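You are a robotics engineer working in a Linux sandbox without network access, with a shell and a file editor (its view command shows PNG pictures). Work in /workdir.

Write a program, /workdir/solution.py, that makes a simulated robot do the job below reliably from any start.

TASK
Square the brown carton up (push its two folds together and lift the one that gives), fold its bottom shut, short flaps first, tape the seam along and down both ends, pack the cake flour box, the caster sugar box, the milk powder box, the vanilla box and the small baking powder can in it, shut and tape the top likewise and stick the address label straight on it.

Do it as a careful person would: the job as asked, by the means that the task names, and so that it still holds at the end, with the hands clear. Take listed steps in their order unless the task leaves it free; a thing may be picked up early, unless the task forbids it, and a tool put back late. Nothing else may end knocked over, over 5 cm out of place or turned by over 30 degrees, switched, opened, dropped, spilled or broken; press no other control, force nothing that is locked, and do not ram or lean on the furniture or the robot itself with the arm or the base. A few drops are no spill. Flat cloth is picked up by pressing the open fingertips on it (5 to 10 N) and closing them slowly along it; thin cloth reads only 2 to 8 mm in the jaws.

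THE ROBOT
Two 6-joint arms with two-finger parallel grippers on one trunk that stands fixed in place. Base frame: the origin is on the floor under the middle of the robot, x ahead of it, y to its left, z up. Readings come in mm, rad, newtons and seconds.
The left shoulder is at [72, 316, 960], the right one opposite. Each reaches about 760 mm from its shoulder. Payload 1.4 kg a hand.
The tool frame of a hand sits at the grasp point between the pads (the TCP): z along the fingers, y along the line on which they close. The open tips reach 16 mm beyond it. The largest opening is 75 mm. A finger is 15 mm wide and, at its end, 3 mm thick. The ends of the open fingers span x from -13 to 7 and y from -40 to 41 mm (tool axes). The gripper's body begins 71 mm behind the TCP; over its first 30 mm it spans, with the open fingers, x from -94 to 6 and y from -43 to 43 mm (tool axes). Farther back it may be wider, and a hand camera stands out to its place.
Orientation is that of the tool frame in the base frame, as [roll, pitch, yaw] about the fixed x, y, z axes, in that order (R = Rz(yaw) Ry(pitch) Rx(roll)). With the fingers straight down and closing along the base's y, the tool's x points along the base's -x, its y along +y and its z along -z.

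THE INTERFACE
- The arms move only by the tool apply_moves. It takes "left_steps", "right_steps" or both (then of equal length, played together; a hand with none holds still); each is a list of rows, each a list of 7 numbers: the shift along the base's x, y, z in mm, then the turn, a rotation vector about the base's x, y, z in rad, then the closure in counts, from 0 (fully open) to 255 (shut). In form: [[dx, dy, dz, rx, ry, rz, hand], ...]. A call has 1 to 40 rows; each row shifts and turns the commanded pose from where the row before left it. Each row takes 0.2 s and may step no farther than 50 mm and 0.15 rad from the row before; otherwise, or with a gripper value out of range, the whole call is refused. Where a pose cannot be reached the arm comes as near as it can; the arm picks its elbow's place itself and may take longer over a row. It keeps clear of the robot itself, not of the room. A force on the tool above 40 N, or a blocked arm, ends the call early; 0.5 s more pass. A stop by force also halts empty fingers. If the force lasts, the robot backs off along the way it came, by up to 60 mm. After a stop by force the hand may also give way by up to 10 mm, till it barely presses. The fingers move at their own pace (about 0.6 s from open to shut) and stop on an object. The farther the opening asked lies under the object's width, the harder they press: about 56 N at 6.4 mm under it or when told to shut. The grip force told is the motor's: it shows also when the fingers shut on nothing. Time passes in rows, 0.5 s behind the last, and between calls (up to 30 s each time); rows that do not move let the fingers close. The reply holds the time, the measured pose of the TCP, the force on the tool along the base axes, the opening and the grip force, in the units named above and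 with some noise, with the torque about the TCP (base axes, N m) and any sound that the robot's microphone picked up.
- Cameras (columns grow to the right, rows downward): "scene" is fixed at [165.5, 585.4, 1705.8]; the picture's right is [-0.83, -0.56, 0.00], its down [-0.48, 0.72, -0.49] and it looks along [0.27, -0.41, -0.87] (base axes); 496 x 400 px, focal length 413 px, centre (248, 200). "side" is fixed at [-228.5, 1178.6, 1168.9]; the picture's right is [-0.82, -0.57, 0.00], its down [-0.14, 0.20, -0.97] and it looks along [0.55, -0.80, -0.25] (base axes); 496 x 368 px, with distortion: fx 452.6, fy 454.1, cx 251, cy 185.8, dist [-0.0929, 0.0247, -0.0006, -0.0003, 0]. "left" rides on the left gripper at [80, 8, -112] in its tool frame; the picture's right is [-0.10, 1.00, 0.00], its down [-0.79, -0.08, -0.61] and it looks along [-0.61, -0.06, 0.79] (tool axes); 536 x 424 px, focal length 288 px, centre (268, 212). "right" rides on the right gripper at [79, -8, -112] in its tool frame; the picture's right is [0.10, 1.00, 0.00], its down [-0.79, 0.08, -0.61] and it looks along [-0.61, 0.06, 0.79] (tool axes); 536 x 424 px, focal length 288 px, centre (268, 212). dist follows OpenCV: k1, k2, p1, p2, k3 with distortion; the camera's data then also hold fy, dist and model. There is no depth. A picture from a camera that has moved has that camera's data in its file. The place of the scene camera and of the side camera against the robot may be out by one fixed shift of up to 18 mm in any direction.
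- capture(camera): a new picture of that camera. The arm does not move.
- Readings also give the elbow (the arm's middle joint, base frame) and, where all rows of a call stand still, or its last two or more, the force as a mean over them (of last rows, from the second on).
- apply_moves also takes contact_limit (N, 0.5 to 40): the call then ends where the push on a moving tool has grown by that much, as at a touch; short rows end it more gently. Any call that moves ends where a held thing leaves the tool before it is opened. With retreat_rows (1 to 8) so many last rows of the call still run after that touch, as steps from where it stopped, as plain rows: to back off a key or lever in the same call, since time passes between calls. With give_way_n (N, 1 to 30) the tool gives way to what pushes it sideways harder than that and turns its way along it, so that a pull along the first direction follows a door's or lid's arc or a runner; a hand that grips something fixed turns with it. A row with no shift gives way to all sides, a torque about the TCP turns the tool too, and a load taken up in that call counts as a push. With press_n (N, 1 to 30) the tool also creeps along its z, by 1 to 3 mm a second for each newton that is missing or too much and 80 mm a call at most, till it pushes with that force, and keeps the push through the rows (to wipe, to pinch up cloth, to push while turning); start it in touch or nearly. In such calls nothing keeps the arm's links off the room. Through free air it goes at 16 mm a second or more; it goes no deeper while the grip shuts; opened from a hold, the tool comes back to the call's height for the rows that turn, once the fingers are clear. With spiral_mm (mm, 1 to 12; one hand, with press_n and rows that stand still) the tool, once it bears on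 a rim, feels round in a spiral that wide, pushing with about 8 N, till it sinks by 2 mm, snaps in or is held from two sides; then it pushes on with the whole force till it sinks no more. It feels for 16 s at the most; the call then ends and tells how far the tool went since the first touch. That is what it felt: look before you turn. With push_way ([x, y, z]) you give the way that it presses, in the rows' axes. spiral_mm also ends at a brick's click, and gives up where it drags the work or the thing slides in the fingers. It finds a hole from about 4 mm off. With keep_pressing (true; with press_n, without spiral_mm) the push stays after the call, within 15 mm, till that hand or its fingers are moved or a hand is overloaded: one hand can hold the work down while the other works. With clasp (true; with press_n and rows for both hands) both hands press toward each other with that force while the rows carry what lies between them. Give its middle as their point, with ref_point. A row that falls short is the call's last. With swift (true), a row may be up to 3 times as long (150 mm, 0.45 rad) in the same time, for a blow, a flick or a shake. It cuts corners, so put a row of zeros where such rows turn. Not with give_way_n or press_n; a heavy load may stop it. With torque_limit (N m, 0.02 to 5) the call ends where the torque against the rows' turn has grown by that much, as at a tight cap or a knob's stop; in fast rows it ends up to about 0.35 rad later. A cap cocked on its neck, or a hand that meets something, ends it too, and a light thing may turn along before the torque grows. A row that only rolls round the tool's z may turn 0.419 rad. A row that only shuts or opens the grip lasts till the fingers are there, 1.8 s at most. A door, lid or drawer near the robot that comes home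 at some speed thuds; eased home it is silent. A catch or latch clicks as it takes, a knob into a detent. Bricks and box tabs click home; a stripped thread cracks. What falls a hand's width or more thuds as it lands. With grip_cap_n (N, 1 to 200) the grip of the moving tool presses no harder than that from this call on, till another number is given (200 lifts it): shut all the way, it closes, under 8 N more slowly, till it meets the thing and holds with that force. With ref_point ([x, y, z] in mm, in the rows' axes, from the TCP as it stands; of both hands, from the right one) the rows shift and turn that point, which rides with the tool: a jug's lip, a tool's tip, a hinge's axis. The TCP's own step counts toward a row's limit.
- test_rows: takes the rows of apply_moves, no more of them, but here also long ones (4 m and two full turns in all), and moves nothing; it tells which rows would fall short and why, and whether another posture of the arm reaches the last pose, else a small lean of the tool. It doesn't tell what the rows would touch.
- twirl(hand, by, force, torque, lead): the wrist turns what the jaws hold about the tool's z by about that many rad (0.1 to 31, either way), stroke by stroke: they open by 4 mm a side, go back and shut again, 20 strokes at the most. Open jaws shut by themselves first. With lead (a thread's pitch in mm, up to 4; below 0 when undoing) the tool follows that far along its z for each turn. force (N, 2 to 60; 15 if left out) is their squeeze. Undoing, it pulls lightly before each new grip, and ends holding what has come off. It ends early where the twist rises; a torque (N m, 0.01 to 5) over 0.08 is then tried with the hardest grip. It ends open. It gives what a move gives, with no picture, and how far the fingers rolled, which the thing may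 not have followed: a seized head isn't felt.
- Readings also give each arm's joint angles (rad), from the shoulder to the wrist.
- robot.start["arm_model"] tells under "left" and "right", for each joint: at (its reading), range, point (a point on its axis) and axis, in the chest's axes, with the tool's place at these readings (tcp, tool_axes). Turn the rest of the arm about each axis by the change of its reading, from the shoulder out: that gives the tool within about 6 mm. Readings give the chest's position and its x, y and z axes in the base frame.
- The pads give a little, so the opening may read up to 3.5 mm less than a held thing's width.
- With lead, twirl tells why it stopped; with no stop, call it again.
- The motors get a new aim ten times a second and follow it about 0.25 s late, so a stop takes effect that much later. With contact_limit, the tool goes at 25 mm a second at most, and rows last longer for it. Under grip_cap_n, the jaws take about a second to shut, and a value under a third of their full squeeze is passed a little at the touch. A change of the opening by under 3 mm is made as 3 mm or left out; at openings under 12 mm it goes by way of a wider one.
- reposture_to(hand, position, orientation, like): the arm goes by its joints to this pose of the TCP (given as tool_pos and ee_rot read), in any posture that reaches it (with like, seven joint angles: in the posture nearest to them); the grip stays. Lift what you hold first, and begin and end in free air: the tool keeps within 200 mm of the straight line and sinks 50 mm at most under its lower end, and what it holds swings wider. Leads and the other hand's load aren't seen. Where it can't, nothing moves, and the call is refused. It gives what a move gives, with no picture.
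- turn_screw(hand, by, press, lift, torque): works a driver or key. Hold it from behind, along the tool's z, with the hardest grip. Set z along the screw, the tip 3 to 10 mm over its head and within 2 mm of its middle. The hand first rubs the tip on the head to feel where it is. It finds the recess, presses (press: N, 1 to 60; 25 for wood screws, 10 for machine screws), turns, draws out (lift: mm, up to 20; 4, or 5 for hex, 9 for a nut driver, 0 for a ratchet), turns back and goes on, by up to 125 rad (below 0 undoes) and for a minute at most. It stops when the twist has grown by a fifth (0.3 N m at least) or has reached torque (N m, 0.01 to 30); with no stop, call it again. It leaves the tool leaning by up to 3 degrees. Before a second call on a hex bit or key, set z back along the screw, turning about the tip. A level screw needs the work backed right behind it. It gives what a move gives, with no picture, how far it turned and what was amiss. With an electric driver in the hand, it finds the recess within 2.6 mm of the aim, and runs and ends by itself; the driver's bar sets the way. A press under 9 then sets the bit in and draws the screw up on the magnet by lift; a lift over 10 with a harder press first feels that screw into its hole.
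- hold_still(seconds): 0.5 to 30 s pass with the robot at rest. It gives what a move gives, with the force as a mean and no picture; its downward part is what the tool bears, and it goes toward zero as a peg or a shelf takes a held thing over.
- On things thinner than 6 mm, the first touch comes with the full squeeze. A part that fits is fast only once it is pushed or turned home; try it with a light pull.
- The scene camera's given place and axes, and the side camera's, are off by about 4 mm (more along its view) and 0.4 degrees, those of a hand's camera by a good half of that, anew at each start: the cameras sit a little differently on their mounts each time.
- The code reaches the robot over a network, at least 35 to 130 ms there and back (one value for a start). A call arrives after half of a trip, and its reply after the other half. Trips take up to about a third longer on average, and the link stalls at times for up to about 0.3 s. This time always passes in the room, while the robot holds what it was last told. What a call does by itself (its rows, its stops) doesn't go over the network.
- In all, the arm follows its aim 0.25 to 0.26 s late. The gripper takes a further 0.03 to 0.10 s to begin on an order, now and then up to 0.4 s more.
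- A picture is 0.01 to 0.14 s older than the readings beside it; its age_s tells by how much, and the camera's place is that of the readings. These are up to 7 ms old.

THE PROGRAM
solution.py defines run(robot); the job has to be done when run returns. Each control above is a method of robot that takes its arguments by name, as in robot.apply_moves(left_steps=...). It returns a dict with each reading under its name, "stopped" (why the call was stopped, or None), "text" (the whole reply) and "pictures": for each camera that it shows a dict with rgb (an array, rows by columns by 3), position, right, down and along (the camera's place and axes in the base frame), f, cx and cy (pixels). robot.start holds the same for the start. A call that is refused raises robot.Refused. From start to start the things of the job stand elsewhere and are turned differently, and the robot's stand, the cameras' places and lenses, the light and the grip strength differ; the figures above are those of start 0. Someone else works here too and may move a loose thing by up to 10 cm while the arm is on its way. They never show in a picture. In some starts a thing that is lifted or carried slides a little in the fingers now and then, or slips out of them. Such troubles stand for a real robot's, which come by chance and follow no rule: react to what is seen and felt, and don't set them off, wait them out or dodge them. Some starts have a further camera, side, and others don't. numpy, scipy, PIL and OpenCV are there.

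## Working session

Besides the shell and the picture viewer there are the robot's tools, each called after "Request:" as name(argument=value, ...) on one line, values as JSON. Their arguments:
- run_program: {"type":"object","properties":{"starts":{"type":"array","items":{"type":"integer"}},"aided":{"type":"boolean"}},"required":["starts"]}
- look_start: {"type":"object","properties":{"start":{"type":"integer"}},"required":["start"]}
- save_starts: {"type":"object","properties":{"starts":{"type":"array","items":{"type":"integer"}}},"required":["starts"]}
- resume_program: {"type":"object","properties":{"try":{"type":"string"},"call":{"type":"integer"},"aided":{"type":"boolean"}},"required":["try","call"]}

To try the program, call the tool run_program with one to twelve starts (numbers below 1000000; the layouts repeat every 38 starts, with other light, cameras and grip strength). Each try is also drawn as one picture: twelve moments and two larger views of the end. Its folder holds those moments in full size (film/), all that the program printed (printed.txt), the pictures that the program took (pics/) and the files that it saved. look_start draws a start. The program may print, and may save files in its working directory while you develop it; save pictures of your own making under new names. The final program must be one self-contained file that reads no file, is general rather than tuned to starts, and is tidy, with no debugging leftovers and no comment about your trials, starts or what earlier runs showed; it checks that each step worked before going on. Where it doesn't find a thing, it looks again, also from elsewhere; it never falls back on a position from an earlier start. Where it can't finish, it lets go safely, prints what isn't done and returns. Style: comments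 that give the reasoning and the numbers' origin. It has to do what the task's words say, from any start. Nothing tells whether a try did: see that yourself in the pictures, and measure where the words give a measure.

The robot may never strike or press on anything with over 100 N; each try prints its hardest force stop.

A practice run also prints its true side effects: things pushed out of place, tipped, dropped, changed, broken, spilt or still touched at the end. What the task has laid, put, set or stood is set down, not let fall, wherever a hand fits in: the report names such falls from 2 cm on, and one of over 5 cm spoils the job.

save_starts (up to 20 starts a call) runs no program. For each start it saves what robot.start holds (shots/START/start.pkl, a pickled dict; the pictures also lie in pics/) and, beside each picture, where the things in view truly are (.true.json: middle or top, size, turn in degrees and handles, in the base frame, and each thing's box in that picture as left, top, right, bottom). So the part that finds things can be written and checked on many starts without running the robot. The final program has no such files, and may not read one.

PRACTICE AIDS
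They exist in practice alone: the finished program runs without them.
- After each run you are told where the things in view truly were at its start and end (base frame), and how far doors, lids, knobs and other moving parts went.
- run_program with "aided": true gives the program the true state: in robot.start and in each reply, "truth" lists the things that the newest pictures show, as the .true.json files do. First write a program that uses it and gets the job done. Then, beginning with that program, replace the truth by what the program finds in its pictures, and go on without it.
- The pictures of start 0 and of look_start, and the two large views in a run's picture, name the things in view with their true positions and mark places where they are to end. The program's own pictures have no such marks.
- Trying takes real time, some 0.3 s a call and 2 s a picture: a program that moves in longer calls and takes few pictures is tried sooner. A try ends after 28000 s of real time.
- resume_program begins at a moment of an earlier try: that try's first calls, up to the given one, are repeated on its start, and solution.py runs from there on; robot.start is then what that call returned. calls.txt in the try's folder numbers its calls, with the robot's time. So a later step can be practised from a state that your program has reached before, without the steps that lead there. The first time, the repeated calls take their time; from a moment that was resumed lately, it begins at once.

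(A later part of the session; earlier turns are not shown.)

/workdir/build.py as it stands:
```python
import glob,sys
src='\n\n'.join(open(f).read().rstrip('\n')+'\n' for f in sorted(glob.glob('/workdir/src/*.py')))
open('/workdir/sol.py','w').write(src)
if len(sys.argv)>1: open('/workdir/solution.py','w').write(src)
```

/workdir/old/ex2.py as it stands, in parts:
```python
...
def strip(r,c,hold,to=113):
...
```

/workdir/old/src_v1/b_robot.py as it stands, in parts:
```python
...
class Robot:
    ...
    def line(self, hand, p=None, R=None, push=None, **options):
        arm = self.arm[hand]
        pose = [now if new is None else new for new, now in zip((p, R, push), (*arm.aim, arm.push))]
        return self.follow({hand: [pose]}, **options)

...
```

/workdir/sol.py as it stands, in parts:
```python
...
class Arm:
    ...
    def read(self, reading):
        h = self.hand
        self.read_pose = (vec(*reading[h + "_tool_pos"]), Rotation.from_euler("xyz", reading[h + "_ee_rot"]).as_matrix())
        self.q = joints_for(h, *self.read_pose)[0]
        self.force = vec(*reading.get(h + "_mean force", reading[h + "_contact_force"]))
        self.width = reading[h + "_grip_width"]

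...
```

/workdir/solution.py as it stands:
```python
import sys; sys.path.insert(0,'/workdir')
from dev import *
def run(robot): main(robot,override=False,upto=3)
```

```bash
cd /workdir && awk 'length>130 {print FILENAME":"FNR": "$0}' src/*.py
```

```text
src/b_robot.py:144:                   orientation=Rotation.from_matrix(R).as_euler("xyz").tolist(), like=list(self.reading[arm.hand + "_joint angles"]))
src/b_robot.py:222:         for hand in sorted(goals, key=lambda h: -apartness(self.arm[h].balls(joints_for(h, *goals[h][:2])[0]), self.arm[OTHER[h]].balls())):
src/b_robot.py:253:                 self.follow({arm.hand: [shifted(arm.aim, by)] for arm, by in zip(arms, np.clip(0.8 * missing, -12, 12))}, speed=30, wait=2)
src/b_room.py:104:                 near = [joints_for(hand, p + far * way, R)[0] for p, R in (arm.aim[:2], goal[:2]) for far in (250 * spread, 500 * spread)
src/c_sight.py:238:     guesses = [guess for variant in thing.variants() for guess in likeliest(variant, views, shifts, np.asarray(turns, float), count)]
src/c_sight.py:246:     """Whether a thing is still in its place. Shifted along its edges it keeps much of its merit, so other places are tried too."""
src/d_carton.py:35:         return super().changed(by).but(skew=self.skew + by[6], flaps={key: self.flaps[key] + more for key, more in zip(FLAPS, by[7:])})
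src/d_carton.py:107:         carton, corrected = max([(self, corrected), *(start.matched(views, others) for start in starts)], key=lambda fit: merit(*fit, others))
src/f_poses.py:37:     R = leaning(hand, carton.along, np.interp(angle, (-25, 0, 90, 150, 170), (42, 36, 24, 2, -4)), np.interp(angle, (45, 120), (tilt, 10)))
src/f_poses.py:101:     return touching(p + s * (LONG / 2 + CARD + gap) * along, s * along, rot(Z, -s * 12) @ leaning(hand, along, 34 - 12 * sind(tilt), tilt))
src/g_job.py:60:             pose = with_point(target + (far + farther) * way, frame(-way, x=-Z) @ rot(Z, roll) @ rot(Y, 20), vec(80, 8 * SIDE[hand], -112))
src/g_job.py:61:             if self.arm[hand].room(pose) > 0.08 and self.room.clearance(arm_balls(hand, joints_for(hand, *pose)[0], 0), others) > 35:
src/g_job.py:134:         postures = [{hand: joints_for(hand, *stage[hand][:2], self.arm[hand].offset) for hand in SIDE if hand in stage} for stage in stages]
src/g_job.py:269:     views = job.pictures(vec(nearest - 50, 0, TABLE), [LEFT], -70, 460) + job.pictures(vec(nearest - 50, 0, TABLE), [RIGHT], 42, 460)
src/h_erect.py:41:     stages = [{hand: fold_push(carton, hand, fold(lying(carton, skew), hand, offset) + SIDE[hand] * gap * carton.along + height * Z, tilt)
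src/h_erect.py:42:                for hand, tilt in zip(SIDE, tilts)} for skew, gap, height in ((carton.skew, 6, 0), (carton.skew, 35, 48), (45, 0, 0), (100, 0, 0))]
src/h_erect.py:47: OVERFOLD = Work(lambda carton, tilt: [{LEFT: roof_press(carton, skew, tilt, height)} for skew, height in ((95, 40), (138, 0))], (12, 22, 32))
src/h_erect.py:237:     rim = np.array([(x, y, 0, 0.0) for x, y in product(np.linspace(-185, 185, 13), np.linspace(-125, 125, 9)) if abs(x) > 180 or abs(y) > 120])
src/i_shut.py:62:         return {hand: short_flap_push(carton, hand, angle, tilts[hand], gap) for hand, angle in zip(SIDE, np.broadcast_to(angles, 2))}
src/i_shut.py:100: HOLD_SHORT_FLAPS = Work(lambda carton, lean, twist: [{RIGHT: short_flap_hold(carton, twist, lean, height)} for height in (-6, 80)],
src/i_shut.py:116:         job.lead(RIGHT, short_flap_hold(carton, twist, lean, 35), (*short_flap_hold(carton, twist, lean, -6), -4 * Z), speed=60, wait=1)
src/i_shut.py:166:     job.lead(LEFT, *((*long_flap_press(carton, twist, height), -force * Z) for height, force in ((25, 3), (45, 0), (75, 0))), speed=70)
src/j_tape.py:6: GUN_BALLS = np.vstack([rod(HANDLE - 62 * X, HANDLE + 58 * X, 16, 6), rod(ROLL, ROLL, 60, 1), rod((100, -30, 0), (100, -30, 0), 32, 1),
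src/j_tape.py:87:     arm.load, arm.touch, arm.held = (GUN_WEIGHT, hold[0] + hold[1] @ (10 * X)), hold[0] + hold[1] @ ROLLER, carried(GUN_BALLS, *hold)
src/j_tape.py:146: STRIP = Work(lambda carton: [{RIGHT: gun_grasp(gun_on(carton, *place))} for place in (TO_WALL, UP_WALL, *ROUND_CORNER[2:], *CUTTING[::2])],
src/j_tape.py:163:     job.lead(LEFT, *(stage(rest + share * (90 - rest), 14 * share * sind(rest + share * (90 - rest))) for share in np.linspace(0.2, 1, 5)),
src/j_tape.py:181:     brace = [(*job.arm[LEFT].aim, -17 * Z - force * (k == len(waypoints)) * job.carton.along) for k in range(1, len(waypoints) + 1)]
src/j_tape.py:227:         red, _, blue = np.moveaxis(cv2.remap(cv2.blur(view.rgb, (3, 3)), np.float32(pixels), None, cv2.INTER_LINEAR) + 10.0, -1, 0)
src/k_move.py:53:     spots = {hand: [spot(state, name, aside) for state in states] for hand, name, aside in zip(SIDE, (OPPOSITE[wall], wall), asides)}
src/k_move.py:145:     return [{hand: end_clasp(hand, under + away * carton.away + height * Z, carton.along, gap, tilt) for hand, tilt in zip(SIDE, tilts)}
src/l_pack.py:12: SPREAD = {hand: Work(lambda carton, tilt, hand=hand: [{hand: spreading(carton, hand, tilt, 0, 15, 45)}, {hand: spreading(carton, hand, tilt, -22)}],
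src/l_pack.py:14: SPLAY = Work(lambda carton, *tilts: [{hand: shifted(short_flap_splay(carton, hand, angle, tilt, gap), height * Z) for hand, tilt in zip(SIDE, tilts)}
src/l_pack.py:43:         return {hand: (*shifted(short_flap_splay(carton, hand, angle, tilts[hand], gap), height * Z), force * carton.flap(hand, angle)[2])
src/l_pack.py:48:     job.lead_both(stage(None, 16), stage(None), *(stage(first + share * (-52 - first), force=7 * share) for share in np.linspace(0.2, 1, 5)),
src/l_pack.py:117:         return (Work(lambda carton, grasp: [{LEFT: pose} for pose in lowering(carton, name, 12, grasp, (0, 80, 185))], GRASPS[name]),
src/m_label.py:19:     """The lower finger's face under the free end, which is bent up about the first third; or so far back from there and over it."""
src/m_label.py:80: PRESSING = Work(lambda carton, tilt: [{RIGHT: label_press(carton, tilt, along, height)} for along, height in ((-45, 0), (45, 0), (0, 40))],
src/m_label.py:150:         job.lead(RIGHT, *((*label_press(carton, tilt, along, height), -force * Z) for height, force in ((15, 0), (-2, 0), (-2, 7))), speed=40, wait=3)
src/z_run.py:15:     job.attempt("stand the carton up", lambda: carry(job, [], shutting(job)), lambda: job.locate(CARTON, job.carton, lay), lambda: job.carton.stands)
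```

```bash
cd /workdir && cp sol.py old/sol_before_wrap.py && cat > wrap.py <<'E'
import glob,ast
# break each long line at the last comma / keyword inside brackets that keeps both halves short
import io,tokenize
def wrap(line):
    ind=len(line)-len(line.lstrip())
    best=None
    stack=[]
    instr=None
    for i,c in enumerate(line):
        if instr:
            if c==instr: instr=None
            continue
        if c in '"\'': instr=c; continue
        if c in '([{': stack.append(i)
        elif c in ')]}' and stack: stack.pop()
        if c==' ' and stack and i<=126:
            kw=line[i+1:].startswith(('for ','if ','and ','or ','+ '))
            if line[i-1]==',' or kw:
                col=stack[-1]+1
                rest=' '*col+line[i+1:]
                if len(rest)<=128:
                    score=-len(stack)*100+(60 if line[i+1:].startswith('for ') else 0)+min(i,110)*0.3
                    if best is None or score>best[0]: best=(score,line[:i],rest)
    return best
for f in sorted(glob.glob('src/*.py')):
    out=[]
    for n,l in enumerate(open(f).read().split('\n'),1):
        if len(l)>130:
            b=wrap(l)
            if b and not l.strip().startswith('"""'):
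                print(b[1]);print(b[2]); out+= [b[1],b[2]]; continue
            print('NO',f,n,l)
        out.append(l)
    open(f,'w').write('\n'.join(out))
E
python3 wrap.py; python3 build.py; python3 -c "
import ast
print(ast.dump(ast.parse(open('sol.py').read()))==ast.dump(ast.parse(open('old/sol_before_wrap.py').read())))"
```

```text
                  orientation=Rotation.from_matrix(R).as_euler("xyz").tolist(), like=list(self.reading[arm.hand
                                                                                                       + "_joint angles"]))
        for hand in sorted(goals, key=lambda h: -apartness(self.arm[h].balls(joints_for(h, *goals[h][:2])[0]),
                                                           self.arm[OTHER[h]].balls())):
                self.follow({arm.hand: [shifted(arm.aim, by)] for arm, by in zip(arms, np.clip(0.8 * missing, -12, 12))},
                            speed=30, wait=2)
                near = [joints_for(hand, p + far * way, R)[0] for p, R in (arm.aim[:2], goal[:2])
                        for far in (250 * spread, 500 * spread)
    guesses = [guess for variant in thing.variants()
               for guess in likeliest(variant, views, shifts, np.asarray(turns, float), count)]
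NO src/c_sight.py 246     """Whether a thing is still in its place. Shifted along its edges it keeps much of its merit, so other places are tried too."""
        return super().changed(by).but(skew=self.skew + by[6],
                                       flaps={key: self.flaps[key] + more for key, more in zip(FLAPS, by[7:])})
        carton, corrected = max([(self, corrected), *(start.matched(views, others) for start in starts)],
                                key=lambda fit: merit(*fit, others))
    R = leaning(hand, carton.along, np.interp(angle, (-25, 0, 90, 150, 170), (42, 36, 24, 2, -4)),
                np.interp(angle, (45, 120), (tilt, 10)))
    return touching(p + s * (LONG / 2 + CARD + gap) * along, s * along,
                    rot(Z, -s * 12) @ leaning(hand, along, 34 - 12 * sind(tilt), tilt))
            pose = with_point(target + (far + farther) * way, frame(-way, x=-Z) @ rot(Z, roll) @ rot(Y, 20),
                              vec(80, 8 * SIDE[hand], -112))
            if self.arm[hand].room(pose) > 0.08 and self.room.clearance(arm_balls(hand, joints_for(hand, *pose)[0], 0),
                                                                        others) > 35:
        postures = [{hand: joints_for(hand, *stage[hand][:2], self.arm[hand].offset) for hand in SIDE if hand in stage}
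                    for stage in stages]
    views = job.pictures(vec(nearest - 50, 0, TABLE), [LEFT], -70, 460) + job.pictures(vec(nearest - 50, 0, TABLE),
                                                                                       [RIGHT], 42, 460)
    stages = [{hand: fold_push(carton, hand, fold(lying(carton, skew), hand, offset) + SIDE[hand] * gap * carton.along
                               + height * Z, tilt)
               for hand, tilt in zip(SIDE, tilts)} for skew, gap, height in ((carton.skew, 6, 0), (carton.skew, 35, 48),
                                                                             (45, 0, 0), (100, 0, 0))]
OVERFOLD = Work(lambda carton,
                tilt: [{LEFT: roof_press(carton, skew, tilt, height)} for skew, height in ((95, 40), (138, 0))], (12, 22, 32))
    rim = np.array([(x, y, 0, 0.0)
                    for x, y in product(np.linspace(-185, 185, 13), np.linspace(-125, 125, 9)) if abs(x) > 180 or abs(y) > 120])
        return {hand: short_flap_push(carton, hand, angle, tilts[hand], gap)
                for hand, angle in zip(SIDE, np.broadcast_to(angles, 2))}
HOLD_SHORT_FLAPS = Work(lambda carton, lean,
                        twist: [{RIGHT: short_flap_hold(carton, twist, lean, height)} for height in (-6, 80)],
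        job.lead(RIGHT, short_flap_hold(carton, twist, lean, 35), (*short_flap_hold(carton, twist, lean, -6), -4 * Z),
                 speed=60, wait=1)
    job.lead(LEFT, *((*long_flap_press(carton, twist, height), -force * Z) for height, force in ((25, 3), (45, 0), (75, 0))),
             speed=70)
GUN_BALLS = np.vstack([rod(HANDLE - 62 * X, HANDLE + 58 * X, 16, 6), rod(ROLL, ROLL, 60, 1),
                       rod((100, -30, 0), (100, -30, 0), 32, 1),
    arm.load, arm.touch, arm.held = (GUN_WEIGHT, hold[0] + hold[1] @ (10 * X)), hold[0] + hold[1] @ ROLLER, carried(GUN_BALLS,
                                                                                                                    *hold)
STRIP = Work(lambda carton: [{RIGHT: gun_grasp(gun_on(carton, *place))}
                             for place in (TO_WALL, UP_WALL, *ROUND_CORNER[2:], *CUTTING[::2])],
    job.lead(LEFT, *(stage(rest + share * (90 - rest), 14 * share * sind(rest + share * (90 - rest)))
                     for share in np.linspace(0.2, 1, 5)),
    brace = [(*job.arm[LEFT].aim, -17 * Z - force * (k == len(waypoints)) * job.carton.along)
             for k in range(1, len(waypoints) + 1)]
        red, _, blue = np.moveaxis(cv2.remap(cv2.blur(view.rgb, (3, 3)), np.float32(pixels), None, cv2.INTER_LINEAR)
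                                   + 10.0, -1, 0)
    spots = {hand: [spot(state, name, aside) for state in states]
             for hand, name, aside in zip(SIDE, (OPPOSITE[wall], wall), asides)}
    return [{hand: end_clasp(hand, under + away * carton.away + height * Z, carton.along, gap, tilt)
             for hand, tilt in zip(SIDE, tilts)}
SPREAD = {hand: Work(lambda carton, tilt,
                     hand=hand: [{hand: spreading(carton, hand, tilt, 0, 15, 45)}, {hand: spreading(carton, hand, tilt, -22)}],
SPLAY = Work(lambda carton, *tilts: [{hand: shifted(short_flap_splay(carton, hand, angle, tilt, gap), height * Z)
                                      for hand, tilt in zip(SIDE, tilts)}
        return {hand: (*shifted(short_flap_splay(carton, hand, angle, tilts[hand], gap), height * Z),
                       force * carton.flap(hand, angle)[2])
    job.lead_both(stage(None, 16), stage(None),
                  *(stage(first + share * (-52 - first), force=7 * share) for share in np.linspace(0.2, 1, 5)),
        return (Work(lambda carton, grasp: [{LEFT: pose} for pose in lowering(carton, name, 12, grasp, (0, 80, 185))],
                     GRASPS[name]),
NO src/m_label.py 19     """The lower finger's face under the free end, which is bent up about the first third; or so far back from there and over it."""
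PRESSING = Work(lambda carton,
                tilt: [{RIGHT: label_press(carton, tilt, along, height)} for along, height in ((-45, 0), (45, 0), (0, 40))],
        job.lead(RIGHT, *((*label_press(carton, tilt, along, height), -force * Z)
                          for height, force in ((15, 0), (-2, 0), (-2, 7))), speed=40, wait=3)
    job.attempt("stand the carton up", lambda: carry(job, [], shutting(job)), lambda: job.locate(CARTON, job.carton, lay),
                lambda: job.carton.stands)
True
```

```bash
cd /workdir && cat src/b_room.py src/c_calib.py
```

```text
# ----------------------------------------------------------------------------------------------
# Keeping clear: the things are boxes, and an arm is a cloud of points and balls.
# ----------------------------------------------------------------------------------------------
TABLE = 740.0


class Box:
    def __init__(self, p, R, size):
        self.p, self.R, self.size = np.asarray(p, float), R, np.asarray(size, float)

    def corners(self):
        return self.p + (np.array(list(product((-0.5, 0.5), repeat=3))) * self.size) @ self.R.T


def gaps(balls, boxes):
    """The least distance from balls (x, y, z, radius) to each box; below zero they are inside."""
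    axes = np.array([box.R for box in boxes])
    local = balls[:, :3] @ axes - np.einsum("bi,bij->bj", np.array([box.p for box in boxes]), axes)[:, None]
    over = np.abs(local) - np.array([box.size for box in boxes])[:, None] / 2
    return (np.linalg.norm(np.maximum(over, 0), axis=2) + np.minimum(over.max(2), 0) - balls[:, 3]).min(1)


def apartness(a, b):
    return (cdist(a[:, :3], b[:, :3]) - a[:, 3:] - b[:, 3]).min()


def carried(balls, p, R):
    return np.column_stack([p + balls[:, :3] @ R.T, balls[:, 3]])


def rod(a, b, radius, count):
    return np.column_stack([np.linspace(a, b, count), np.full(count, radius)])


# The gripper in tool axes, as stated and as measured in the scene camera's pictures: a finger is a
# wedge from its 20 x 3 mm end to its 110 x 25 mm root; behind come rail, motor and camera.
FINGER = np.vstack([rod((x0, y0, 16), (x1, y1, -58), 0, 8) for y0, y1 in ((0, 0), (3, 25))
                    for x0, x1 in zip(np.linspace(-13, 7, 5), np.linspace(-107, 7, 5))])
HAND_BODY = np.vstack([rod((x, -33, -75), (x, 33, -75), 12, 5) for x in np.linspace(-88, -6, 5)]
                      + [rod((-44, 0, -110), (-44, 0, -170), 30, 3), rod((-83, 0, -98), (-83, 0, -98), 18, 1),
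                         rod((0, 0, -122), (55, 0, -122), 8, 4), rod((82, -8, -123), (82, 8, -123), 21, 2)])


def arm_balls(hand, q, width, held=None):
    """The arm from the elbow on, with what it holds (balls in tool axes)."""
    p, R, points, axes = chain(hand, q)
    finger, normal = FINGER + [0, width / 2, 0, 0], -SIDE[hand] * axes[4]
    on_tool = [finger, finger * [1, -1, 1, 1], HAND_BODY] + ([] if held is None else [held])
    knuckle = points[3] - 40 * normal
    return np.vstack([carried(np.vstack(on_tool), p, R), rod(points[4] - 70 * normal, points[4] - 40 * normal, 32, 2),
                      rod(knuckle - 14 * axes[3], knuckle + 14 * axes[3], 35, 2), rod(points[2], points[3], 30, 8)])


class Room:
    """The things round the arms, each a list of boxes under its name."""

    def __init__(self):
        # The robot's beam is taken 8 mm larger all round, as the robot keeps its arms that far from it.
        square = np.eye(3)
        self.things = {"table": [Box((700, 0, TABLE - 50), square, (1060, 1800, 100))],
                       "robot": [Box((34, 0, 830), square, (284, 856, 82)), Box((0, 0, 1300), square, (70, 70, 900))]}

    def boxes(self, but=()):
        return [box for name, boxes in self.things.items() if name not in but for box in boxes]

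    def clearance(self, balls, others=None, but=()):
        least = gaps(balls, self.boxes(but)).min()
        if others is not None:
            least = min(least, apartness(balls, others))
        return least

    def route(self, arm, goal, others):
        """Postures that take an arm to a goal, with as wide a margin as can be had."""
        for margin, leeway in ((24, 2), (12, 5), (5, 10)):
            way = self.way_with(margin, leeway, arm, goal, others)
            if way:
                return way
        raise Trouble(f"the {arm.hand} arm finds no free way to {np.round(goal[0])}")

    def way_with(self, margin, leeway, arm, goal, others):
        """Near an end that has less than the margin, what it has less the leeway will do.

        The shortest way over a net of postures is tried, and where it fails that link is struck out.
        """
        hand, width = arm.hand, max(arm.width, 75 * (1 - arm.grip / 255))

        def free(q):
            return self.clearance(arm_balls(hand, q, width, arm.held), others)

        ends = [joints_for(hand, *pose[:2])[0] for pose in (arm.aim, goal)]
        allowed = [(pose, free(q)) for pose, q in zip((arm.aim, goal), ends)]

        def fine(q):
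            here = pose_at(hand, q)
            return free(q) >= min(margin, *(have - leeway + 0.2 * np.linalg.norm(here[0] - pose[0]) for pose, have in allowed))

        def steps(a, b):
            count = int(np.abs((b - a) * JOINT_LEVER).sum() / 22) + 1
            return [a + (b - a) * (k + 1) / count for k in range(count)]

        dice, nodes, verdicts = np.random.default_rng(0), list(ends), {}
        for spread in (0, 0.12, 0.25, 0.4, 0.5):
            if spread:
                near = [joints_for(hand, p + far * way, R)[0] for p, R in (arm.aim[:2], goal[:2])
                        for far in (250 * spread, 500 * spread)
                        for way in (Z, -R[:, 2], unit(Z - R[:, 2]), SIDE[hand] * Y, unit(SIDE[hand] * Y - R[:, 2]), -X, X)]
                near += [ends[0] + dice.uniform(-0.1, 1.1) * (ends[1] - ends[0]) + dice.normal(0, spread, 6) for _ in range(50)]
                nodes += [q for q in np.clip(near, *(JOINT_RANGE + [0.06, -0.06]).T)
                          if joints_for(hand, *pose_at(hand, q))[1] > 0.03 and fine(q)]
            lengths = cdist(np.array(nodes) * JOINT_LEVER, np.array(nodes) * JOINT_LEVER) + 40
            for _ in range(120):
                for (i, j), good in verdicts.items():
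                    lengths[i, j] *= good
                before = dijkstra(lengths, indices=0, return_predecessors=True)[1]
                if before[1] < 0:
                    break
                way = [1]
                while way[0] != 0:
                    way.insert(0, before[way[0]])
                for i, j in zip(way, way[1:]):
                    if (i, j) not in verdicts:
                        between_them = steps(nodes[i], nodes[j])
                        verdicts[i, j] = verdicts[j, i] = all(map(fine, between_them[1::2] + between_them[::2]))
                    if not verdicts[i, j]:
                        break
                else:
                    return [nodes[i] for i in way]
        return None
# ----------------------------------------------------------------------------------------------
# Calibration: the joints' offsets, from how the same spots appear in pictures from many postures.
# ----------------------------------------------------------------------------------------------
def feature_tracks(views):
    """Spots seen in two or more pictures, as lists of (picture number, pixel)."""
    sift, matcher, found = cv2.SIFT_create(1200, contrastThreshold=0.015), cv2.BFMatcher(), []
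    for view in views:
        keys, marks = sift.detectAndCompute(cv2.cvtColor(view.rgb, cv2.COLOR_RGB2GRAY), view.free.astype(np.uint8))
        # OpenCV's SIFT reports places a quarter pixel too far right and down.
        found.append((np.array([k.pt for k in keys]).reshape(-1, 2) - 0.25, marks))
    parent = {}

    def root(item):
        while parent.setdefault(item, item) != item:
            item = parent[item]
        return item

    for i, a in enumerate(views):
        for j, b in enumerate(views[:i]):
            if min(len(found[i][0]), len(found[j][0])) < 12:
                continue
            pairs = np.array([(m.queryIdx, m.trainIdx) for m, second in matcher.knnMatch(found[i][1], found[j][1], k=2)
                              if m.distance < 0.75 * second.distance]).reshape(-1, 2)
            if len(pairs) < 10:
                continue
            flat_a, flat_b = (found[i][0][pairs[:, 0]] - a.centre) / a.f, (found[j][0][pairs[:, 1]] - b.centre) / b.f
            agree = cv2.findEssentialMat(flat_a, flat_b, np.eye(3), cv2.RANSAC, 0.99, 1 / a.f)[1]
            if agree is not None and agree.sum() >= 9:
                for m, n in pairs[agree.ravel() > 0]:
                    parent[root((i, m))] = root((j, n))
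    groups = {}
    for item in list(parent):
        groups.setdefault(root(item), []).append(item)
    return [[(i, found[i][0][k]) for i, k in group] for group in groups.values()
            if len({i for i, _ in group}) == len(group)]


def meeting_point(origins, directions):
    """The point nearest to several rays, and how well they fix it (0: parallel)."""
    d = directions / np.linalg.norm(directions, axis=1, keepdims=True)
    across = np.eye(3) - d[:, :, None] * d[:, None, :]
    total = across.sum(0)
    return np.linalg.solve(total + 1e-9 * np.eye(3), np.einsum("nij,nj->i", across, origins)), np.linalg.eigvalsh(total)[0]


def pixel_slopes(view, points):
    """How pixels move with their points (n, 2, 3) and with a shift and turn of the camera (n, 2, 6)."""
    lever = points - view.p
    local = lever @ view.R
    slope = np.zeros((len(points), 2, 3))
    slope[:, 0, 0] = slope[:, 1, 1] = 1
    slope[:, :, 2] = -local[:, :2] / local[:, 2:]
    slope = (view.f / local[:, 2])[:, None, None] * slope @ view.R.T
    return slope, np.concatenate([-slope, np.cross(slope, lever[:, None, :])], 2)


def camera_slopes(view):
    """How a hand camera shifts and turns with each joint (6, 6), and with its mount (6, 6)."""
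    _, R, points, axes = chain(view.hand, view.q)
    return np.hstack([np.cross(axes, view.p - points), axes]).T, np.kron(np.eye(2), R)


# Spread of the unknowns before any picture: joint offsets and play (measured over many postures), the
# gears' give, and the mount (the stated 2 mm and 0.25 degrees).
OFFSET_SPREAD = np.radians([0.6, 0.6, 0.6, 2.5, 2.5, 2.5])
PLAY_SPREAD = np.radians([0.18, 0.1, 0.1, 0.2, 0.2, 0.2])
ARM_SPREAD = np.r_[OFFSET_SPREAD, 0.5 * GEAR_GIVE, [1.5] * 3, np.radians([0.2] * 3)]


class Calibration:
    """Bundle adjustment over both arms' unknowns (18 each) and each picture's joint play (6)."""

    def __init__(self, arms, views):
        self.arms, self.views = arms, views
        self.values = np.zeros(36 + 6 * len(views))
        self.spread = np.r_[ARM_SPREAD, ARM_SPREAD, np.tile(PLAY_SPREAD, len(views))]
        self.apply()
        points, sightings = [], []
        for track in feature_tracks(views):
            origins = np.array([views[i].p for i, _ in track])
            point, firmness = meeting_point(origins, np.array([views[i].rays(pixel) for i, pixel in track]))
            # Keep what lies on or over the table, seen from two sides, and off by no more than 9 degrees.
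            miss = max(np.linalg.norm(views[i].project(point) - pixel) for i, pixel in track)
            if firmness > 0.01 and miss < 45 and 150 < point[0] < 1100 and abs(point[1]) < 800 and 660 < point[2] < 1200:
                sightings += [(i, len(points), *pixel) for i, pixel in track]
                points.append(point)
        self.points, sightings = np.array(points).reshape(-1, 3), np.array(sightings).reshape(-1, 4)
        self.seen_in, self.seen, self.pixels = sightings[:, 0].astype(int), sightings[:, 1].astype(int), sightings[:, 2:]
        self.miss = np.zeros(len(sightings))

    def apply(self):
        for k, hand in enumerate(SIDE):
            arm, own = self.arms[hand], self.values[18 * k:18 * k + 18]
            arm.offset, arm.give, arm.mount = own[:6].copy(), GEAR_GIVE + own[6:12], own[12:].copy()
        for i, view in enumerate(self.views):
            place(view, self.arms[view.hand], self.values[36 + 6 * i:42 + 6 * i])

    def camera_by_values(self, i):
        view, slopes = self.views[i], np.zeros((6, len(self.values)))
        by_joint, by_mount = camera_slopes(view)
        first = 18 * list(SIDE).index(view.hand)
        slopes[:, first:first + 18] = np.hstack([by_joint, by_joint * view.torque, by_mount])
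        slopes[:, 36 + 6 * i:42 + 6 * i] = by_joint
        return slopes

    def step(self, tolerance, more=(0, 0)):
        """One Gauss-Newton step; sightings off by over tolerance pixels count less and less.

        more: a further normal matrix and gradient over the cameras' shifts and turns, which are returned.
        """
        n, m = len(self.views), len(self.points)
        cameras, gradient = np.zeros((6 * n, 6 * n)), np.zeros(6 * n)
        mixed, own, own_gradient = np.zeros((6 * n, m, 3)), np.tile(1e-5 * np.eye(3), (m, 1, 1)), np.zeros((m, 3))
        for i, view in enumerate(self.views):
            mine, block = self.seen_in == i, slice(6 * i, 6 * i + 6)
            which = self.seen[mine]
            error = view.project(self.points[which]) - self.pixels[mine]
            self.miss[mine] = np.linalg.norm(error, axis=1)
            # A feature's place is good to about 0.4 pixels.
            weight = 1 / (0.4 * np.sqrt(1 + (self.miss[mine] / tolerance) ** 2))
            by_point, by_camera = (s * weight[:, None, None] for s in pixel_slopes(view, self.points[which]))
            error = error * weight[:, None]
            cameras[block, block] = np.einsum("nki,nkj->ij", by_camera, by_camera)
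            gradient[block] = np.einsum("nki,nk->i", by_camera, error)
            mixed[block, which] = np.einsum("nki,nkj->inj", by_camera, by_point)
            own[which] += np.einsum("nki,nkj->nij", by_point, by_point)
            own_gradient[which] += np.einsum("nki,nk->ni", by_point, error)
        inverse = np.linalg.inv(own)
        reduced = np.einsum("cmi,mij->cmj", mixed, inverse).reshape(6 * n, -1)
        cameras -= reduced @ mixed.reshape(6 * n, -1).T
        gradient -= reduced @ own_gradient.ravel()
        cameras, gradient = cameras + more[0], gradient + more[1]
        slopes = np.vstack([self.camera_by_values(i) for i in range(n)]) * self.spread
        normal = slopes.T @ cameras @ slopes + np.eye(len(self.values))
        change = -np.linalg.solve(normal, slopes.T @ gradient + self.values / self.spread)
        self.values += change * self.spread
        self.points -= np.einsum("mij,mj->mi", inverse, own_gradient + np.einsum("cmi,c->mi", mixed, slopes @ change))
        self.apply()
        return slopes @ change

    def solve(self):
        for k in range(22):
            self.step(max(0.6, 20 * 0.8 ** k))

    def refine(self, things, heights):
        """Go on with the edges of some things as well: their known sizes and heights (to 0.5 mm) fix scale and level."""
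        free = vec(1, 1, 1, 0, 0, 1) > 0
        for reach in (2, 2, 2, 1.5, 1.2, 1.2):
            more, equations = [0, 0], {}
            for name, height in heights.items():
                matrix, gradient = edge_equations(things[name], free, self.views, bulk_of(things, name), reach)
                gradient[2] += 4 * (things[name].p[2] - height)
                own, mixed = np.linalg.inv(matrix[:4, :4] + np.diag((0.01, 0.01, 4, 0.01))), matrix[:4, 4:]
                more = [more[0] + matrix[4:, 4:] - mixed.T @ own @ mixed, more[1] + gradient[4:] - mixed.T @ own @ gradient[:4]]
                equations[name] = own, mixed, gradient[:4]
            change = self.step(0.6, more)
            for name, (own, mixed, gradient) in equations.items():
                things[name] = things[name].changed(np.eye(6)[free].T @ -own @ (gradient + mixed @ change))


def pointing(tilt, toward=0.0, roll=0.0):
    """Tool axes with the fingers raised by tilt degrees from straight down, toward that azimuth."""
    return rot(Z, toward) @ rot(Y, -tilt) @ frame(-Z, x=-X) @ rot(Z, roll)


# Postures of the left arm for the survey (the right one mirrors them): place, tilt, azimuth, roll.
# They keep 200 mm over the table, short of the leaflet, and turn every wrist joint both ways.
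SURVEY = [((235, 420, 1070), 17, 5, 0), ((350, 400, 1000), 8, 0, -40), ((340, 400, 1020), 45, -55, -25),
          ((330, 230, 1000), 55, -20, 45), ((290, 150, 1080), 20, -20, 0), ((370, 190, 1000), 22, -10, 65),
          ((380, 220, 980), 40, 25, -60), ((260, 520, 1050), 12, 10, 30), ((330, 380, 1060), 25, 40, 10)]


def survey_pose(hand, place, tilt, toward, roll):
    s = SIDE[hand]
    return vec(*place) * [1, s, 1], pointing(tilt, s * toward, s * roll)


def survey(robot):
    """Look over the table from all survey postures and calibrate the arms from the pictures."""
    views = []
    for arm in robot.arm.values():
        arm.grip = SHUT    # shut fingers hide less of the picture
    for posture in SURVEY:
        robot.swing({hand: survey_pose(hand, *posture) for hand in SIDE}, speed=160, wait=2)
        views += [robot.look(hand) for hand in SIDE]
    calibration = Calibration(robot.arm, views)
    calibration.solve()
    for arm in robot.arm.values():
        arm.aim = arm.pose()
    return calibration
```

```bash
cd /workdir && cat src/c_sight.py src/d_carton.py src/e_things.py
```

```text
# ----------------------------------------------------------------------------------------------
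# Seeing: a thing of known shape is laid over the pictures so that its edges fall on theirs.
# ----------------------------------------------------------------------------------------------
# The twelve edges of a unit cube: their ends, and the normals of the two faces that meet there.
CUBE_FACES = np.array([[a * u, b * v] for u, v in ((Y, Z), (Z, X), (X, Y)) for a, b in product((-1, 1), repeat=2)])
CUBE_ENDS = np.array([[(u + v + s * cross(u, v)) / 2 for s in (-1, 1)] for u, v in CUBE_FACES])
SURE = 0.45    # of a fit's merit, which runs from 0 to 1; chance gives up to 0.4 or so


def box_edges(boxes):
    return (np.vstack([box.p + (CUBE_ENDS * box.size) @ box.R.T for box in boxes] + [np.zeros((0, 2, 3))]),
            np.vstack([CUBE_FACES @ box.R.T for box in boxes] + [np.zeros((0, 2, 3))]))


def ring_edges(middle, radius, facing):
    """A level circle as edges of some 6 mm; facing is 1 for a top's rim and -1 for a foot's."""
    count = int(radius)
    angles = np.linspace(0, 2 * np.pi, count + 1)
    out = np.column_stack([np.cos(angles), np.sin(angles), 0 * angles])
    rim = middle + radius / np.cos(np.pi / count) * out
    return np.stack([rim[:-1], rim[1:]], 1), np.stack([(out[:-1] + out[1:]) / 2, np.tile(facing * Z, (count, 1))], 1)


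class Thing:
    """A rigid thing. In its own axes: boxes and rings that show as edges, and boxes for its bulk.

    A coloured one has paint: its hue (degrees), its least saturation, and points that show them.
    """

    paint = None
    spread = (10, 10, 3, 0, 0, 6)    # how far a first guess of its figures (see changed) may be off
    faintest = SURE                  # the merit that will do for the best fit of a wide search from several sides

    def __init__(self, p, parts=(), rings=(), bulk=None, paint=None):
        self.p, self.R, self.parts, self.bulk, self.paint = vec(*p), np.eye(3), parts, bulk or parts, paint
        self.own_edges = [np.vstack(rows) for rows in zip(box_edges(parts), *(ring_edges(*ring) for ring in rings))]

    pose = property(lambda self: (self.p, self.R))

    def but(self, **changes):
        other = copy(self)
        vars(other).update(changes)
        return other

    def at(self, p, R):
        return self.but(p=p, R=R)

    def changed(self, by):
        """Shifted by the first three figures (mm) and turned by the next three (degrees)."""
        return self.at(self.p + by[:3], turned(np.radians(by[3:6])) @ self.R)

    def placed(self, boxes):
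        return [Box(self.p + self.R @ box.p, self.R @ box.R, box.size) for box in boxes]

    def boxes(self):
        return self.placed(self.bulk)

    def solids(self):
        return self.placed(self.parts)

    def edges(self):
        return self.p + self.own_edges[0] @ self.R.T, self.own_edges[1] @ self.R.T

    def variants(self):
        return [self]

    def matched(self, views, others):
        return fitted(self, self.spread, views, others)

    def refined(self, views, corrected, others):
        return self, corrected


def crossed(starts, ends, boxes):
    """Which of the straight lines from starts to ends touch one of the boxes."""
    if not boxes:
        return np.zeros(len(starts), bool)
    axes, half = np.array([box.R for box in boxes]), np.array([box.size for box in boxes])[:, None] / 2
    start, way = (starts - np.array([box.p for box in boxes])[:, None]) @ axes, (ends - starts) @ axes + 1e-9
    low, high = (-half - start) / way, (half - start) / way
    enter, leave = np.minimum(low, high).max(2), np.maximum(low, high).min(2)
    return ((enter < leave) & (leave > 0) & (enter < 1)).any(0)


class Spots:
    """Points along a thing's edges, step mm apart, but for edges that lie flush with another face."""

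    def __init__(self, thing, step=8.0, only=None):
        ends, faces = thing.edges()
        counts = np.round(np.linalg.norm(ends[:, 1] - ends[:, 0], axis=1) / step + 0.05).astype(int)
        counts = np.maximum(counts, np.linalg.norm(ends[:, 1] - ends[:, 0], axis=1) > 5)
        if only is not None:
            counts *= np.isin(np.arange(len(counts)), only)
        edge = np.repeat(np.arange(len(counts)), counts)
        share = (np.arange(len(edge)) - (np.cumsum(counts) - counts)[edge] + 0.5) / counts[edge]
        points, self.solids = ends[edge, 0] + share[:, None] * (ends[edge, 1] - ends[edge, 0]), thing.solids()
        beyond = [points + 1.2 * faces[edge, k] - 0.6 * faces[edge, 1 - k] for k in (0, 1)]
        kept = ~(crossed(beyond[0], beyond[0], self.solids) | crossed(beyond[1], beyond[1], self.solids))
        self.edge, self.share, self.points, self.faces = edge[kept], share[kept, None], points[kept], faces[edge[kept]]
        self.along = ends[self.edge, 1] - ends[self.edge, 0]
        self.along /= np.linalg.norm(self.along, axis=1, keepdims=True)

    def on(self, thing):
        """The same points, on the thing as changed."""
        ends = thing.edges()[0][self.edge]
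        return ends[:, 0] + self.share * (ends[:, 1] - ends[:, 0])

    def unhidden(self, view, others):
        facing = np.einsum("nki,ni->nk", self.faces, view.p - self.points).max(1) > 0
        return facing & ~crossed(self.points + 0.4 * self.faces.sum(1), view.p, self.solids + others)

    def seen(self, view, others):
        """The numbers of the points that a picture shows, their pixels, and the edges' normals there."""
        pixels = view.project(self.points)
        which = np.flatnonzero(view.shows(pixels) & self.unhidden(view, others))
        along = view.project(self.points[which] + self.along[which]) - pixels[which]
        return which, pixels[which], along[:, ::-1] * [-1, 1] / (np.linalg.norm(along, axis=1, keepdims=True) + 1e-9)


def edge_strength(gradients, normals):
    """How clear an edge with these normals is (0 to 1); the table's grain makes about 0.02 a pixel."""
    x, y = normals[..., :1], normals[..., 1:]
    across, along = gradients[..., :3] * x + gradients[..., 3:] * y, gradients[..., 3:] * x - gradients[..., :3] * y
    steep = np.maximum(np.linalg.norm(across, axis=-1) - 1.5 * np.linalg.norm(along, axis=-1), 0)
    return steep / (steep + 0.035)


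def nearest_edges(view, pixels, normals, reach):
    """For each pixel, how far along its normal the likeliest edge within about reach lies, and its strength."""
    offsets = np.arange(-np.ceil(2 * reach) - 1, np.ceil(2 * reach) + 1.1, 0.5 if reach < 2 else 1)
    lines, along = pixels[:, None] + offsets[:, None] * normals[:, None], normals[:, None, ::-1] * [-1, 1]
    strength = edge_strength(sum(view.gradients_at(lines + k * along) for k in (-2, 0, 2)) / 3, normals[:, None])
    before, here, after = strength[:, :-2], strength[:, 1:-1], strength[:, 2:]
    peaks = here * (here >= before) * (here > after)
    best = np.arange(len(pixels)), (peaks * np.exp(-0.5 * (offsets[1:-1] / reach) ** 2)).argmax(1)
    between_steps = (after - before)[best] / np.maximum(2 * (2 * here - before - after)[best], 1e-6)
    return offsets[1:-1][best[1]] + np.clip(between_steps, -0.5, 0.5) * (offsets[1] - offsets[0]), peaks[best]


def support(thing, views, others, only=None, reach=1.2):
    """The summed strength of the pictures' edges that lie on the thing's, and the number of points seen."""
    spots, total, count = Spots(thing, only=only), 0.0, 0
    for view in views:
        _, pixels, normals = spots.seen(view, others)
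        if len(pixels):
            offset, strength = nearest_edges(view, pixels, normals, reach)
            total, count = total + strength @ np.exp(-0.5 * (offset / reach) ** 2), count + len(pixels)
    return total, count


def edge_equations(thing, free, views, others, reach):
    """Normal matrix and gradient of the edges' misfit, over the thing's free figures and the cameras' poses."""
    spots, count = Spots(thing), int(free.sum())
    slopes = np.stack([spots.on(thing.changed(0.1 * one)) - spots.points for one in np.eye(len(free))[free]], 2) / 0.1
    matrix, gradient = np.zeros((count + 6 * len(views),) * 2), np.zeros(count + 6 * len(views))
    for i, view in enumerate(views):
        which, pixels, normals = spots.seen(view, others)
        if len(which):
            offset, strength = nearest_edges(view, pixels, normals, reach)
            by_point, by_camera = (np.einsum("nk,nki->ni", normals, s) for s in pixel_slopes(view, spots.points[which]))
            rows = np.hstack([np.einsum("ni,nij->nj", by_point, slopes[which]), by_camera])
            weight = strength / (1 + (offset / reach) ** 2) / reach ** 2
            mine = np.r_[:count, count + 6 * i:count + 6 * i + 6]
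            matrix[np.ix_(mine, mine)] += rows.T * weight @ rows
            gradient[mine] -= rows.T @ (weight * offset)
    return matrix, gradient


def fitted(thing, spread, views, others, reaches=(4, 3, 3, 2, 2, 1.5, 1.2, 1, 1)):
    """The thing moved onto the edges, and the pictures' poses with the play that this shows.

    spread tells by how much each of the thing's figures may be off.
    """
    spread = np.asarray(spread, float)
    free, views = spread > 0, [copy(view) for view in views]
    stiffness = block_diag(np.diag(spread[free] ** -2), *(np.linalg.inv(view.doubt) for view in views))
    moved, count = np.zeros(len(stiffness)), int(free.sum())
    for reach in reaches:
        matrix, gradient = edge_equations(thing, free, views, others, reach)
        step = -np.linalg.solve(matrix + stiffness, gradient + stiffness @ moved)
        moved += step
        thing = thing.changed(np.eye(len(free))[free].T @ step[:count])
        for view, own in zip(views, step[count:].reshape(-1, 6)):
            view.p, view.R = view.p + own[:3], turned(own[3:]) @ view.R
    return thing, views


# For a thing close to a hand, seen by its camera: what counts is its place relative to the hand.
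ON_HAND, CLOSE_REACHES = np.diag(np.repeat([0.3, 0.001], 3) ** 2), (8, 6, 4, 3, 3, 2, 2, 1.5, 1.2, 1)


def paint_shown(thing, view, shifts=np.zeros((1, 3))):
    """For each shift, how far the picture has the thing's colour where it would then be (0 to 1)."""
    if thing.paint is None:
        return np.zeros(len(shifts))
    hue, saturation, points = thing.paint
    return view.coloured(view.project(thing.p + points @ thing.R.T + shifts[:, None]), hue, saturation).mean(1)


def likeliest(thing, views, shifts, turns, count):
    """The best few, with their scores, of all places that a thing takes by these shifts and turns (degrees) about the upright."""
    scores, seen = np.zeros((2, len(turns), len(shifts)))
    for k, turn in enumerate(turns):
        turned_thing = thing.changed(vec(0, 0, 0, 0, 0, turn))
        spots = Spots(turned_thing, 14.0)
        for view in views:
            which = spots.unhidden(view, [])
            pixels = view.project(spots.points[which] + shifts[:, None])
            middle = spots.points[which] + shifts.mean(0)
            along = view.project(middle + spots.along[which]) - view.project(middle)
            scores[k] += view.near_edges(pixels, np.arctan2(along[:, 1], along[:, 0])).sum(1)
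            scores[k] += 0.6 * len(middle) * paint_shown(turned_thing, view, shifts)
            seen[k] += view.shows(pixels).sum(1)
    # Else clutter that is in many pictures would outscore the thing where it is in few.
    scores /= seen + len(spots.points)
    found = []
    for _ in range(count):
        k, j = np.unravel_index(scores.argmax(), scores.shape)
        found.append((scores[k, j], thing.changed(np.r_[shifts[j], 0, 0, turns[k]])))
        scores[np.ix_(np.abs(turns - turns[k]) < 7, np.linalg.norm(shifts - shifts[j], axis=1) < 14)] = -np.inf
    return found


def grid(ahead, across, step):
    """Level shifts of up to so many mm ahead or back, and to either side."""
    return np.array(list(product(*(step * np.arange(-int(far / step), int(far / step) + 1) for far in (ahead, across)), [0.0])))


def merit(thing, views, others):
    """How well the pictures bear a thing out; little in view counts as little."""
    total, seen = np.transpose([support(thing, [view], others) for view in views])
    colour = seen @ [paint_shown(thing, view)[0] for view in views]
    return (total.sum() if thing.paint is None else 0.6 * total.sum() + 0.7 * colour) / (seen.sum() + 15)


def found(thing, views, others, shifts, turns, count=3):
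    """The best fit from among the likeliest places, and its merit."""
    guesses = [guess for variant in thing.variants()
               for guess in likeliest(variant, views, shifts, np.asarray(turns, float), count)]
    fits = [guess.matched(views, others) for _, guess in sorted(guesses, key=lambda pair: -pair[0])[:count]]
    best, corrected = max(fits, key=lambda fit: merit(*fit, others))
    best, corrected = best.refined(views, corrected, others)
    return best, merit(best, corrected, others)


def stays(thing, views, others):
    """Whether a thing is still in its place. Shifted along its edges it keeps much of its merit, so other places are tried too."""
    here, shifts = merit(*fitted(thing, (2, 2, 2, 0, 0, 1), views, others), others), grid(104, 104, 8)
    if not 0.18 < here < SURE:
        return here >= SURE
    guesses = likeliest(thing, views, shifts[np.linalg.norm(shifts, axis=1) > 15], vec(-6, 0, 6), 2)
    fits = [fitted(guess, (5, 5, 2, 0, 0, 3), views, others, (4, 3, 2, 1.5, 1.2, 1)) for _, guess in guesses]
    return all(merit(*fit, others) < here + 0.04 or np.linalg.norm(fit[0].p - thing.p) < 13 for fit in fits)
# ----------------------------------------------------------------------------------------------
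# The carton: four walls round a parallelogram, and eight flaps. Sizes as measured in pictures.
# ----------------------------------------------------------------------------------------------
LONG, WIDE, HIGH, FLAP, CARD = 220.0, 150.0, 101.0, 75.0, 3.5
UP, DOWN = 1, -1
NEAR, FAR = "near", "far"
WALLS = (LEFT, RIGHT, NEAR, FAR)
OUTWARD = {LEFT: 1, RIGHT: -1, NEAR: 1, FAR: -1}
OPPOSITE = {**OTHER, NEAR: FAR, FAR: NEAR}
FLAPS = list(product((UP, DOWN), WALLS))


class Carton(Thing):
    """Middle p, and axes R: along the seam to the left, toward the robot, and up to the end being worked on.

    skew is the angle by which the end walls have risen from flat (90 degrees: square), and flaps
    holds how far each (end, wall) flap is folded in (90 degrees: shut). taped names the ends that are.
    """

    faintest = 0.37    # once it is shut, half of its edges lie between faces of the same shade

    def __init__(self, p, R, skew=90.0):
        self.p, self.R, self.skew, self.flaps, self.taped = p, R, skew, dict.fromkeys(FLAPS, 0.0), ()

    along = property(lambda self: unit(self.R[:, 0] * [1, 1, 0]))
    away = property(lambda self: cross(self.along, Z))
    stands = property(lambda self: abs(self.R[2, 2]) > 0.5)
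    # Short flaps that are folded in keep the walls square; without them the carton shears at a touch.
    firm = property(lambda self: any(min(self.flaps[end, hand] for hand in SIDE) > 45 for end in (UP, DOWN)))
    top = property(lambda self: self.p + (HIGH / 2 + CARD) * Z)

    def changed(self, by):
        """As for any thing; further figures change the skew and then the flaps' angles."""
        by = np.pad(by, (0, 15 - len(by)))
        return super().changed(by).but(skew=self.skew + by[6],
                                       flaps={key: self.flaps[key] + more for key, more in zip(FLAPS, by[7:])})

    def folded(self, **angles):
        """With the named upper flaps at these angles."""
        return self.but(flaps={**self.flaps, **{(UP, wall): angle for wall, angle in angles.items()}})

    def put(self, x, y, heading):
        """Slid to this place, with the seam at this azimuth."""
        return self.at(vec(x, y, self.p[2]), rot(Z, heading - azimuth(self.along)) @ self.R)

    def resting(self, gap=0.0):
        """Raised or lowered till its lowest corner is this far over the table."""
        return self.at(self.p + (TABLE + gap - min(box.corners()[:, 2].min() for box in self.boxes())) * Z, self.R)

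    def ends_swapped(self):
        """The same carton, with its sides named as after half a turn about the upright."""
        return self.but(R=self.R * [-1, -1, 1], flaps={(end, wall): self.flaps[end, OPPOSITE[wall]] for end, wall in FLAPS})

    def faces_swapped(self):
        """The same carton, with its sides named as after half a turn about the seam."""
        return self.but(R=self.R * [1, -1, -1], skew=180 - self.skew, taped=tuple(-end for end in self.taped),
                        flaps={(end, wall): self.flaps[-end, wall if wall in SIDE else OPPOSITE[wall]] for end, wall in FLAPS})

    def encloses(self, p, margin=0.0):
        return (np.abs((p - self.p) @ self.R)[:2] < vec(LONG, WIDE) / 2 + margin).all()

    def wall(self, name):
        """The middle of a wall's inner face, its outward normal, its direction and its width."""
        (along, toward, up), s = self.R.T, OUTWARD[name]
        across = toward * sind(self.skew) + along * cosd(self.skew)
        if name in SIDE:
            return self.p + s * LONG / 2 * along, s * cross(across, up), across, WIDE
        return self.p + s * WIDE / 2 * across, s * toward, along, LONG

    def flap(self, wall, angle=None, end=UP):
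        """The middle of a flap's crease, the way from there to its free edge, and its outward normal."""
        angle = self.flaps[end, wall] if angle is None else angle
        (middle, out, _, _), up = self.wall(wall), end * self.R[:, 2]
        # The short flaps' creases lie one card's thickness farther in, so that the long ones shut over them.
        crease = middle + (HIGH / 2 - CARD * (wall in SIDE)) * up
        return crease, up * cosd(angle) - out * sind(angle), out * cosd(angle) + up * sind(angle)

    def boxes(self):
        """The flaps in the order of FLAPS, then the walls."""
        panels = []
        for end, wall in FLAPS:
            crease, way, normal = self.flap(wall, end=end)
            width = WIDE - 2 * CARD if wall in SIDE else LONG
            panels.append(Box(crease + FLAP / 2 * way + CARD / 2 * normal, frame(way, y=normal), (width, CARD, FLAP)))
        for middle, out, _, width in map(self.wall, WALLS):
            panels.append(Box(middle + CARD / 2 * out, frame(self.R[:, 2], y=out), (width, CARD, HIGH)))
        return panels

    solids = boxes

    def edges(self):
        return box_edges(self.boxes())

    def variants(self):
        return [self.but(skew=self.skew + more) for more in ((0, -8, 8, -16, 16) if self.stands and not self.firm else (0,))]

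    def matched(self, views, others):
        if not self.stands:
            return fitted(self, (10, 10, 2 + 4 * abs(sind(2 * self.skew)), 0, 0, 6, 0.1 * (self.skew - 2)), views, others)
        return fitted(self, (8, 8, 2, 0, 0, 4, 5), views, others, (4, 3, 2, 1.5))

    def refined(self, views, corrected, others):
        """The card's two faces give twin edges, so the fit is also begun 6 mm off. Flaps spring back by
        amounts that differ, so each loose upper one is tried at all angles, with a bonus for the expected one."""
        if not self.stands:
            return self, corrected
        starts = (self.changed(np.r_[6 * way, 0, 0, 0]) for way in (self.along, self.away, -self.along, -self.away))
        carton, corrected = max([(self, corrected), *(start.matched(views, others) for start in starts)],
                                key=lambda fit: merit(*fit, others))
        for k, wall in enumerate(() if UP in self.taped else WALLS):
            def score(angle):
                total, seen = support(carton.folded(**{wall: angle}), corrected, others, range(12 * k, 12 * k + 12), 2.0)
                return total - 0.33 * seen + 8 * (abs(angle - self.flaps[UP, wall]) < 12)
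            carton = carton.folded(**{wall: max(np.arange(-68, 105, 4.0), key=score)})
        flaps = [(4 if end == UP else 2) * (end not in self.taped) for end, _ in FLAPS]
        return fitted(carton, (5, 5, 2, 0.7, 0.7, 3, 4, *flaps), views, others, (3, 2, 2, 1.5, 1.2, 1))
# ----------------------------------------------------------------------------------------------
# The other things, with sizes as measured in pictures. All start at the middle of where they may be.
# ----------------------------------------------------------------------------------------------
TRAY_FLOOR, BOARD_TOP = TABLE + 4, TABLE + 8
FLOUR, SUGAR, MILK, VANILLA, CAN = "cake flour box", "caster sugar box", "milk powder box", "vanilla box", "baking powder can"


def block(middle, *size):
    return Box(middle, np.eye(3), size)


def packet(hue, *size):
    """A box on the tray. Its faces bear white labels, so its colour shows near their rims."""
    rim = np.array([(x, y, 0.5) for x, y in product((-0.46, -0.2, 0.2, 0.46), (-0.43, 0.43))]) * size
    return Thing((450, 420, TRAY_FLOOR + size[2] / 2), [block(0 * Z, *size)], paint=(hue, 0.15, rim))


GOODS = {FLOUR: packet(219, 110, 55, 40), SUGAR: packet(341, 90, 50, 35), MILK: packet(135, 70, 45, 30),
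         VANILLA: packet(274, 75, 30, 28),
         # Of the can, the borders of the orange on its lid and side show best.
         CAN: Thing((450, 420, TRAY_FLOOR + 20), (), [(20 * Z, 20.5, 1), (13 * Z, 24.6, -1), (-16 * Z, 24.6, -1)],
                    [block(0 * Z, 50, 50, 40)], (28, 0.42, np.array(list(product((-10, 10), (-10, 10), (-5, 10))))))}
TRAY = Thing((430, 390, TABLE + 6), [block(0 * Z, 220, 320, 12)])
BOARD = Thing((470, -390, TABLE + 4), [block(0 * Z, 340, 280, 8)])
LEAFLET = Thing((660, 60, TABLE), [Box(rot(Y, 30) @ vec(1, 0, 148.5), rot(Y, 30), (2, 420, 297))],
                bulk=[Box(rot(Y, 30) @ vec(20, 0, 148.5), rot(Y, 30), (40, 420, 297))])
TABLE_EDGE = Thing((290, 0, TABLE), [block(0 * Z, 0.2, 900, 0.2)])
FEEDER = Thing((420, -450, BOARD_TOP + 37), [block(0 * Z, 107, 119, 73)])
LABEL_LENGTH, LABEL_WIDTH = 114.0, 76.0
# Its glaring white looks larger than it is, and so nearer: the label's height is not left to the fit.
LABEL = Thing((390, -450, BOARD_TOP + 75), [block(0 * Z, LABEL_LENGTH, LABEL_WIDTH, 0.4)]).but(spread=(10, 10, 0, 0, 0, 6))
# The tape gun lies on its side: x from the handle to the roller, z up. Tape runs from the roll over the roller.
ROLL, ROLLER, HANDLE = vec(35.5, 9.3, 0), vec(142, -50, 0), vec(-87.5, -17, 0)
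GUN = Thing((480, -300, BOARD_TOP + 29), [block(HANDLE, 127, 21, 28)],
            [(ROLL + 23.7 * Z, 53, 1), (ROLL + 23.7 * Z, 37.4, 1), (ROLLER + 24 * Z, 12, 1)],
            [block(HANDLE, 127, 22, 28), block(ROLL, 100, 100, 58), block(vec(115, -38, 0), 78, 48, 56)],
            (0, 0.3, np.array([ROLL + vec(x, y, 24) for x, y in product((-18, 18), repeat=2)]
                              + [HANDLE + vec(x, 0, 10) for x in (-50, -17, 17, 50)])))


def flat_carton():
    """The carton as it comes: bottom flaps toward the robot, the end walls risen by 2 degrees."""
    return Carton(vec(450, 20, TABLE + CARD + WIDE / 2 * sind(2)), np.column_stack([Y, -Z, -X]), 2.0)


def bulk_of(things, but):
    return [box for name, thing in things.items() if name != but for box in thing.boxes()]
```

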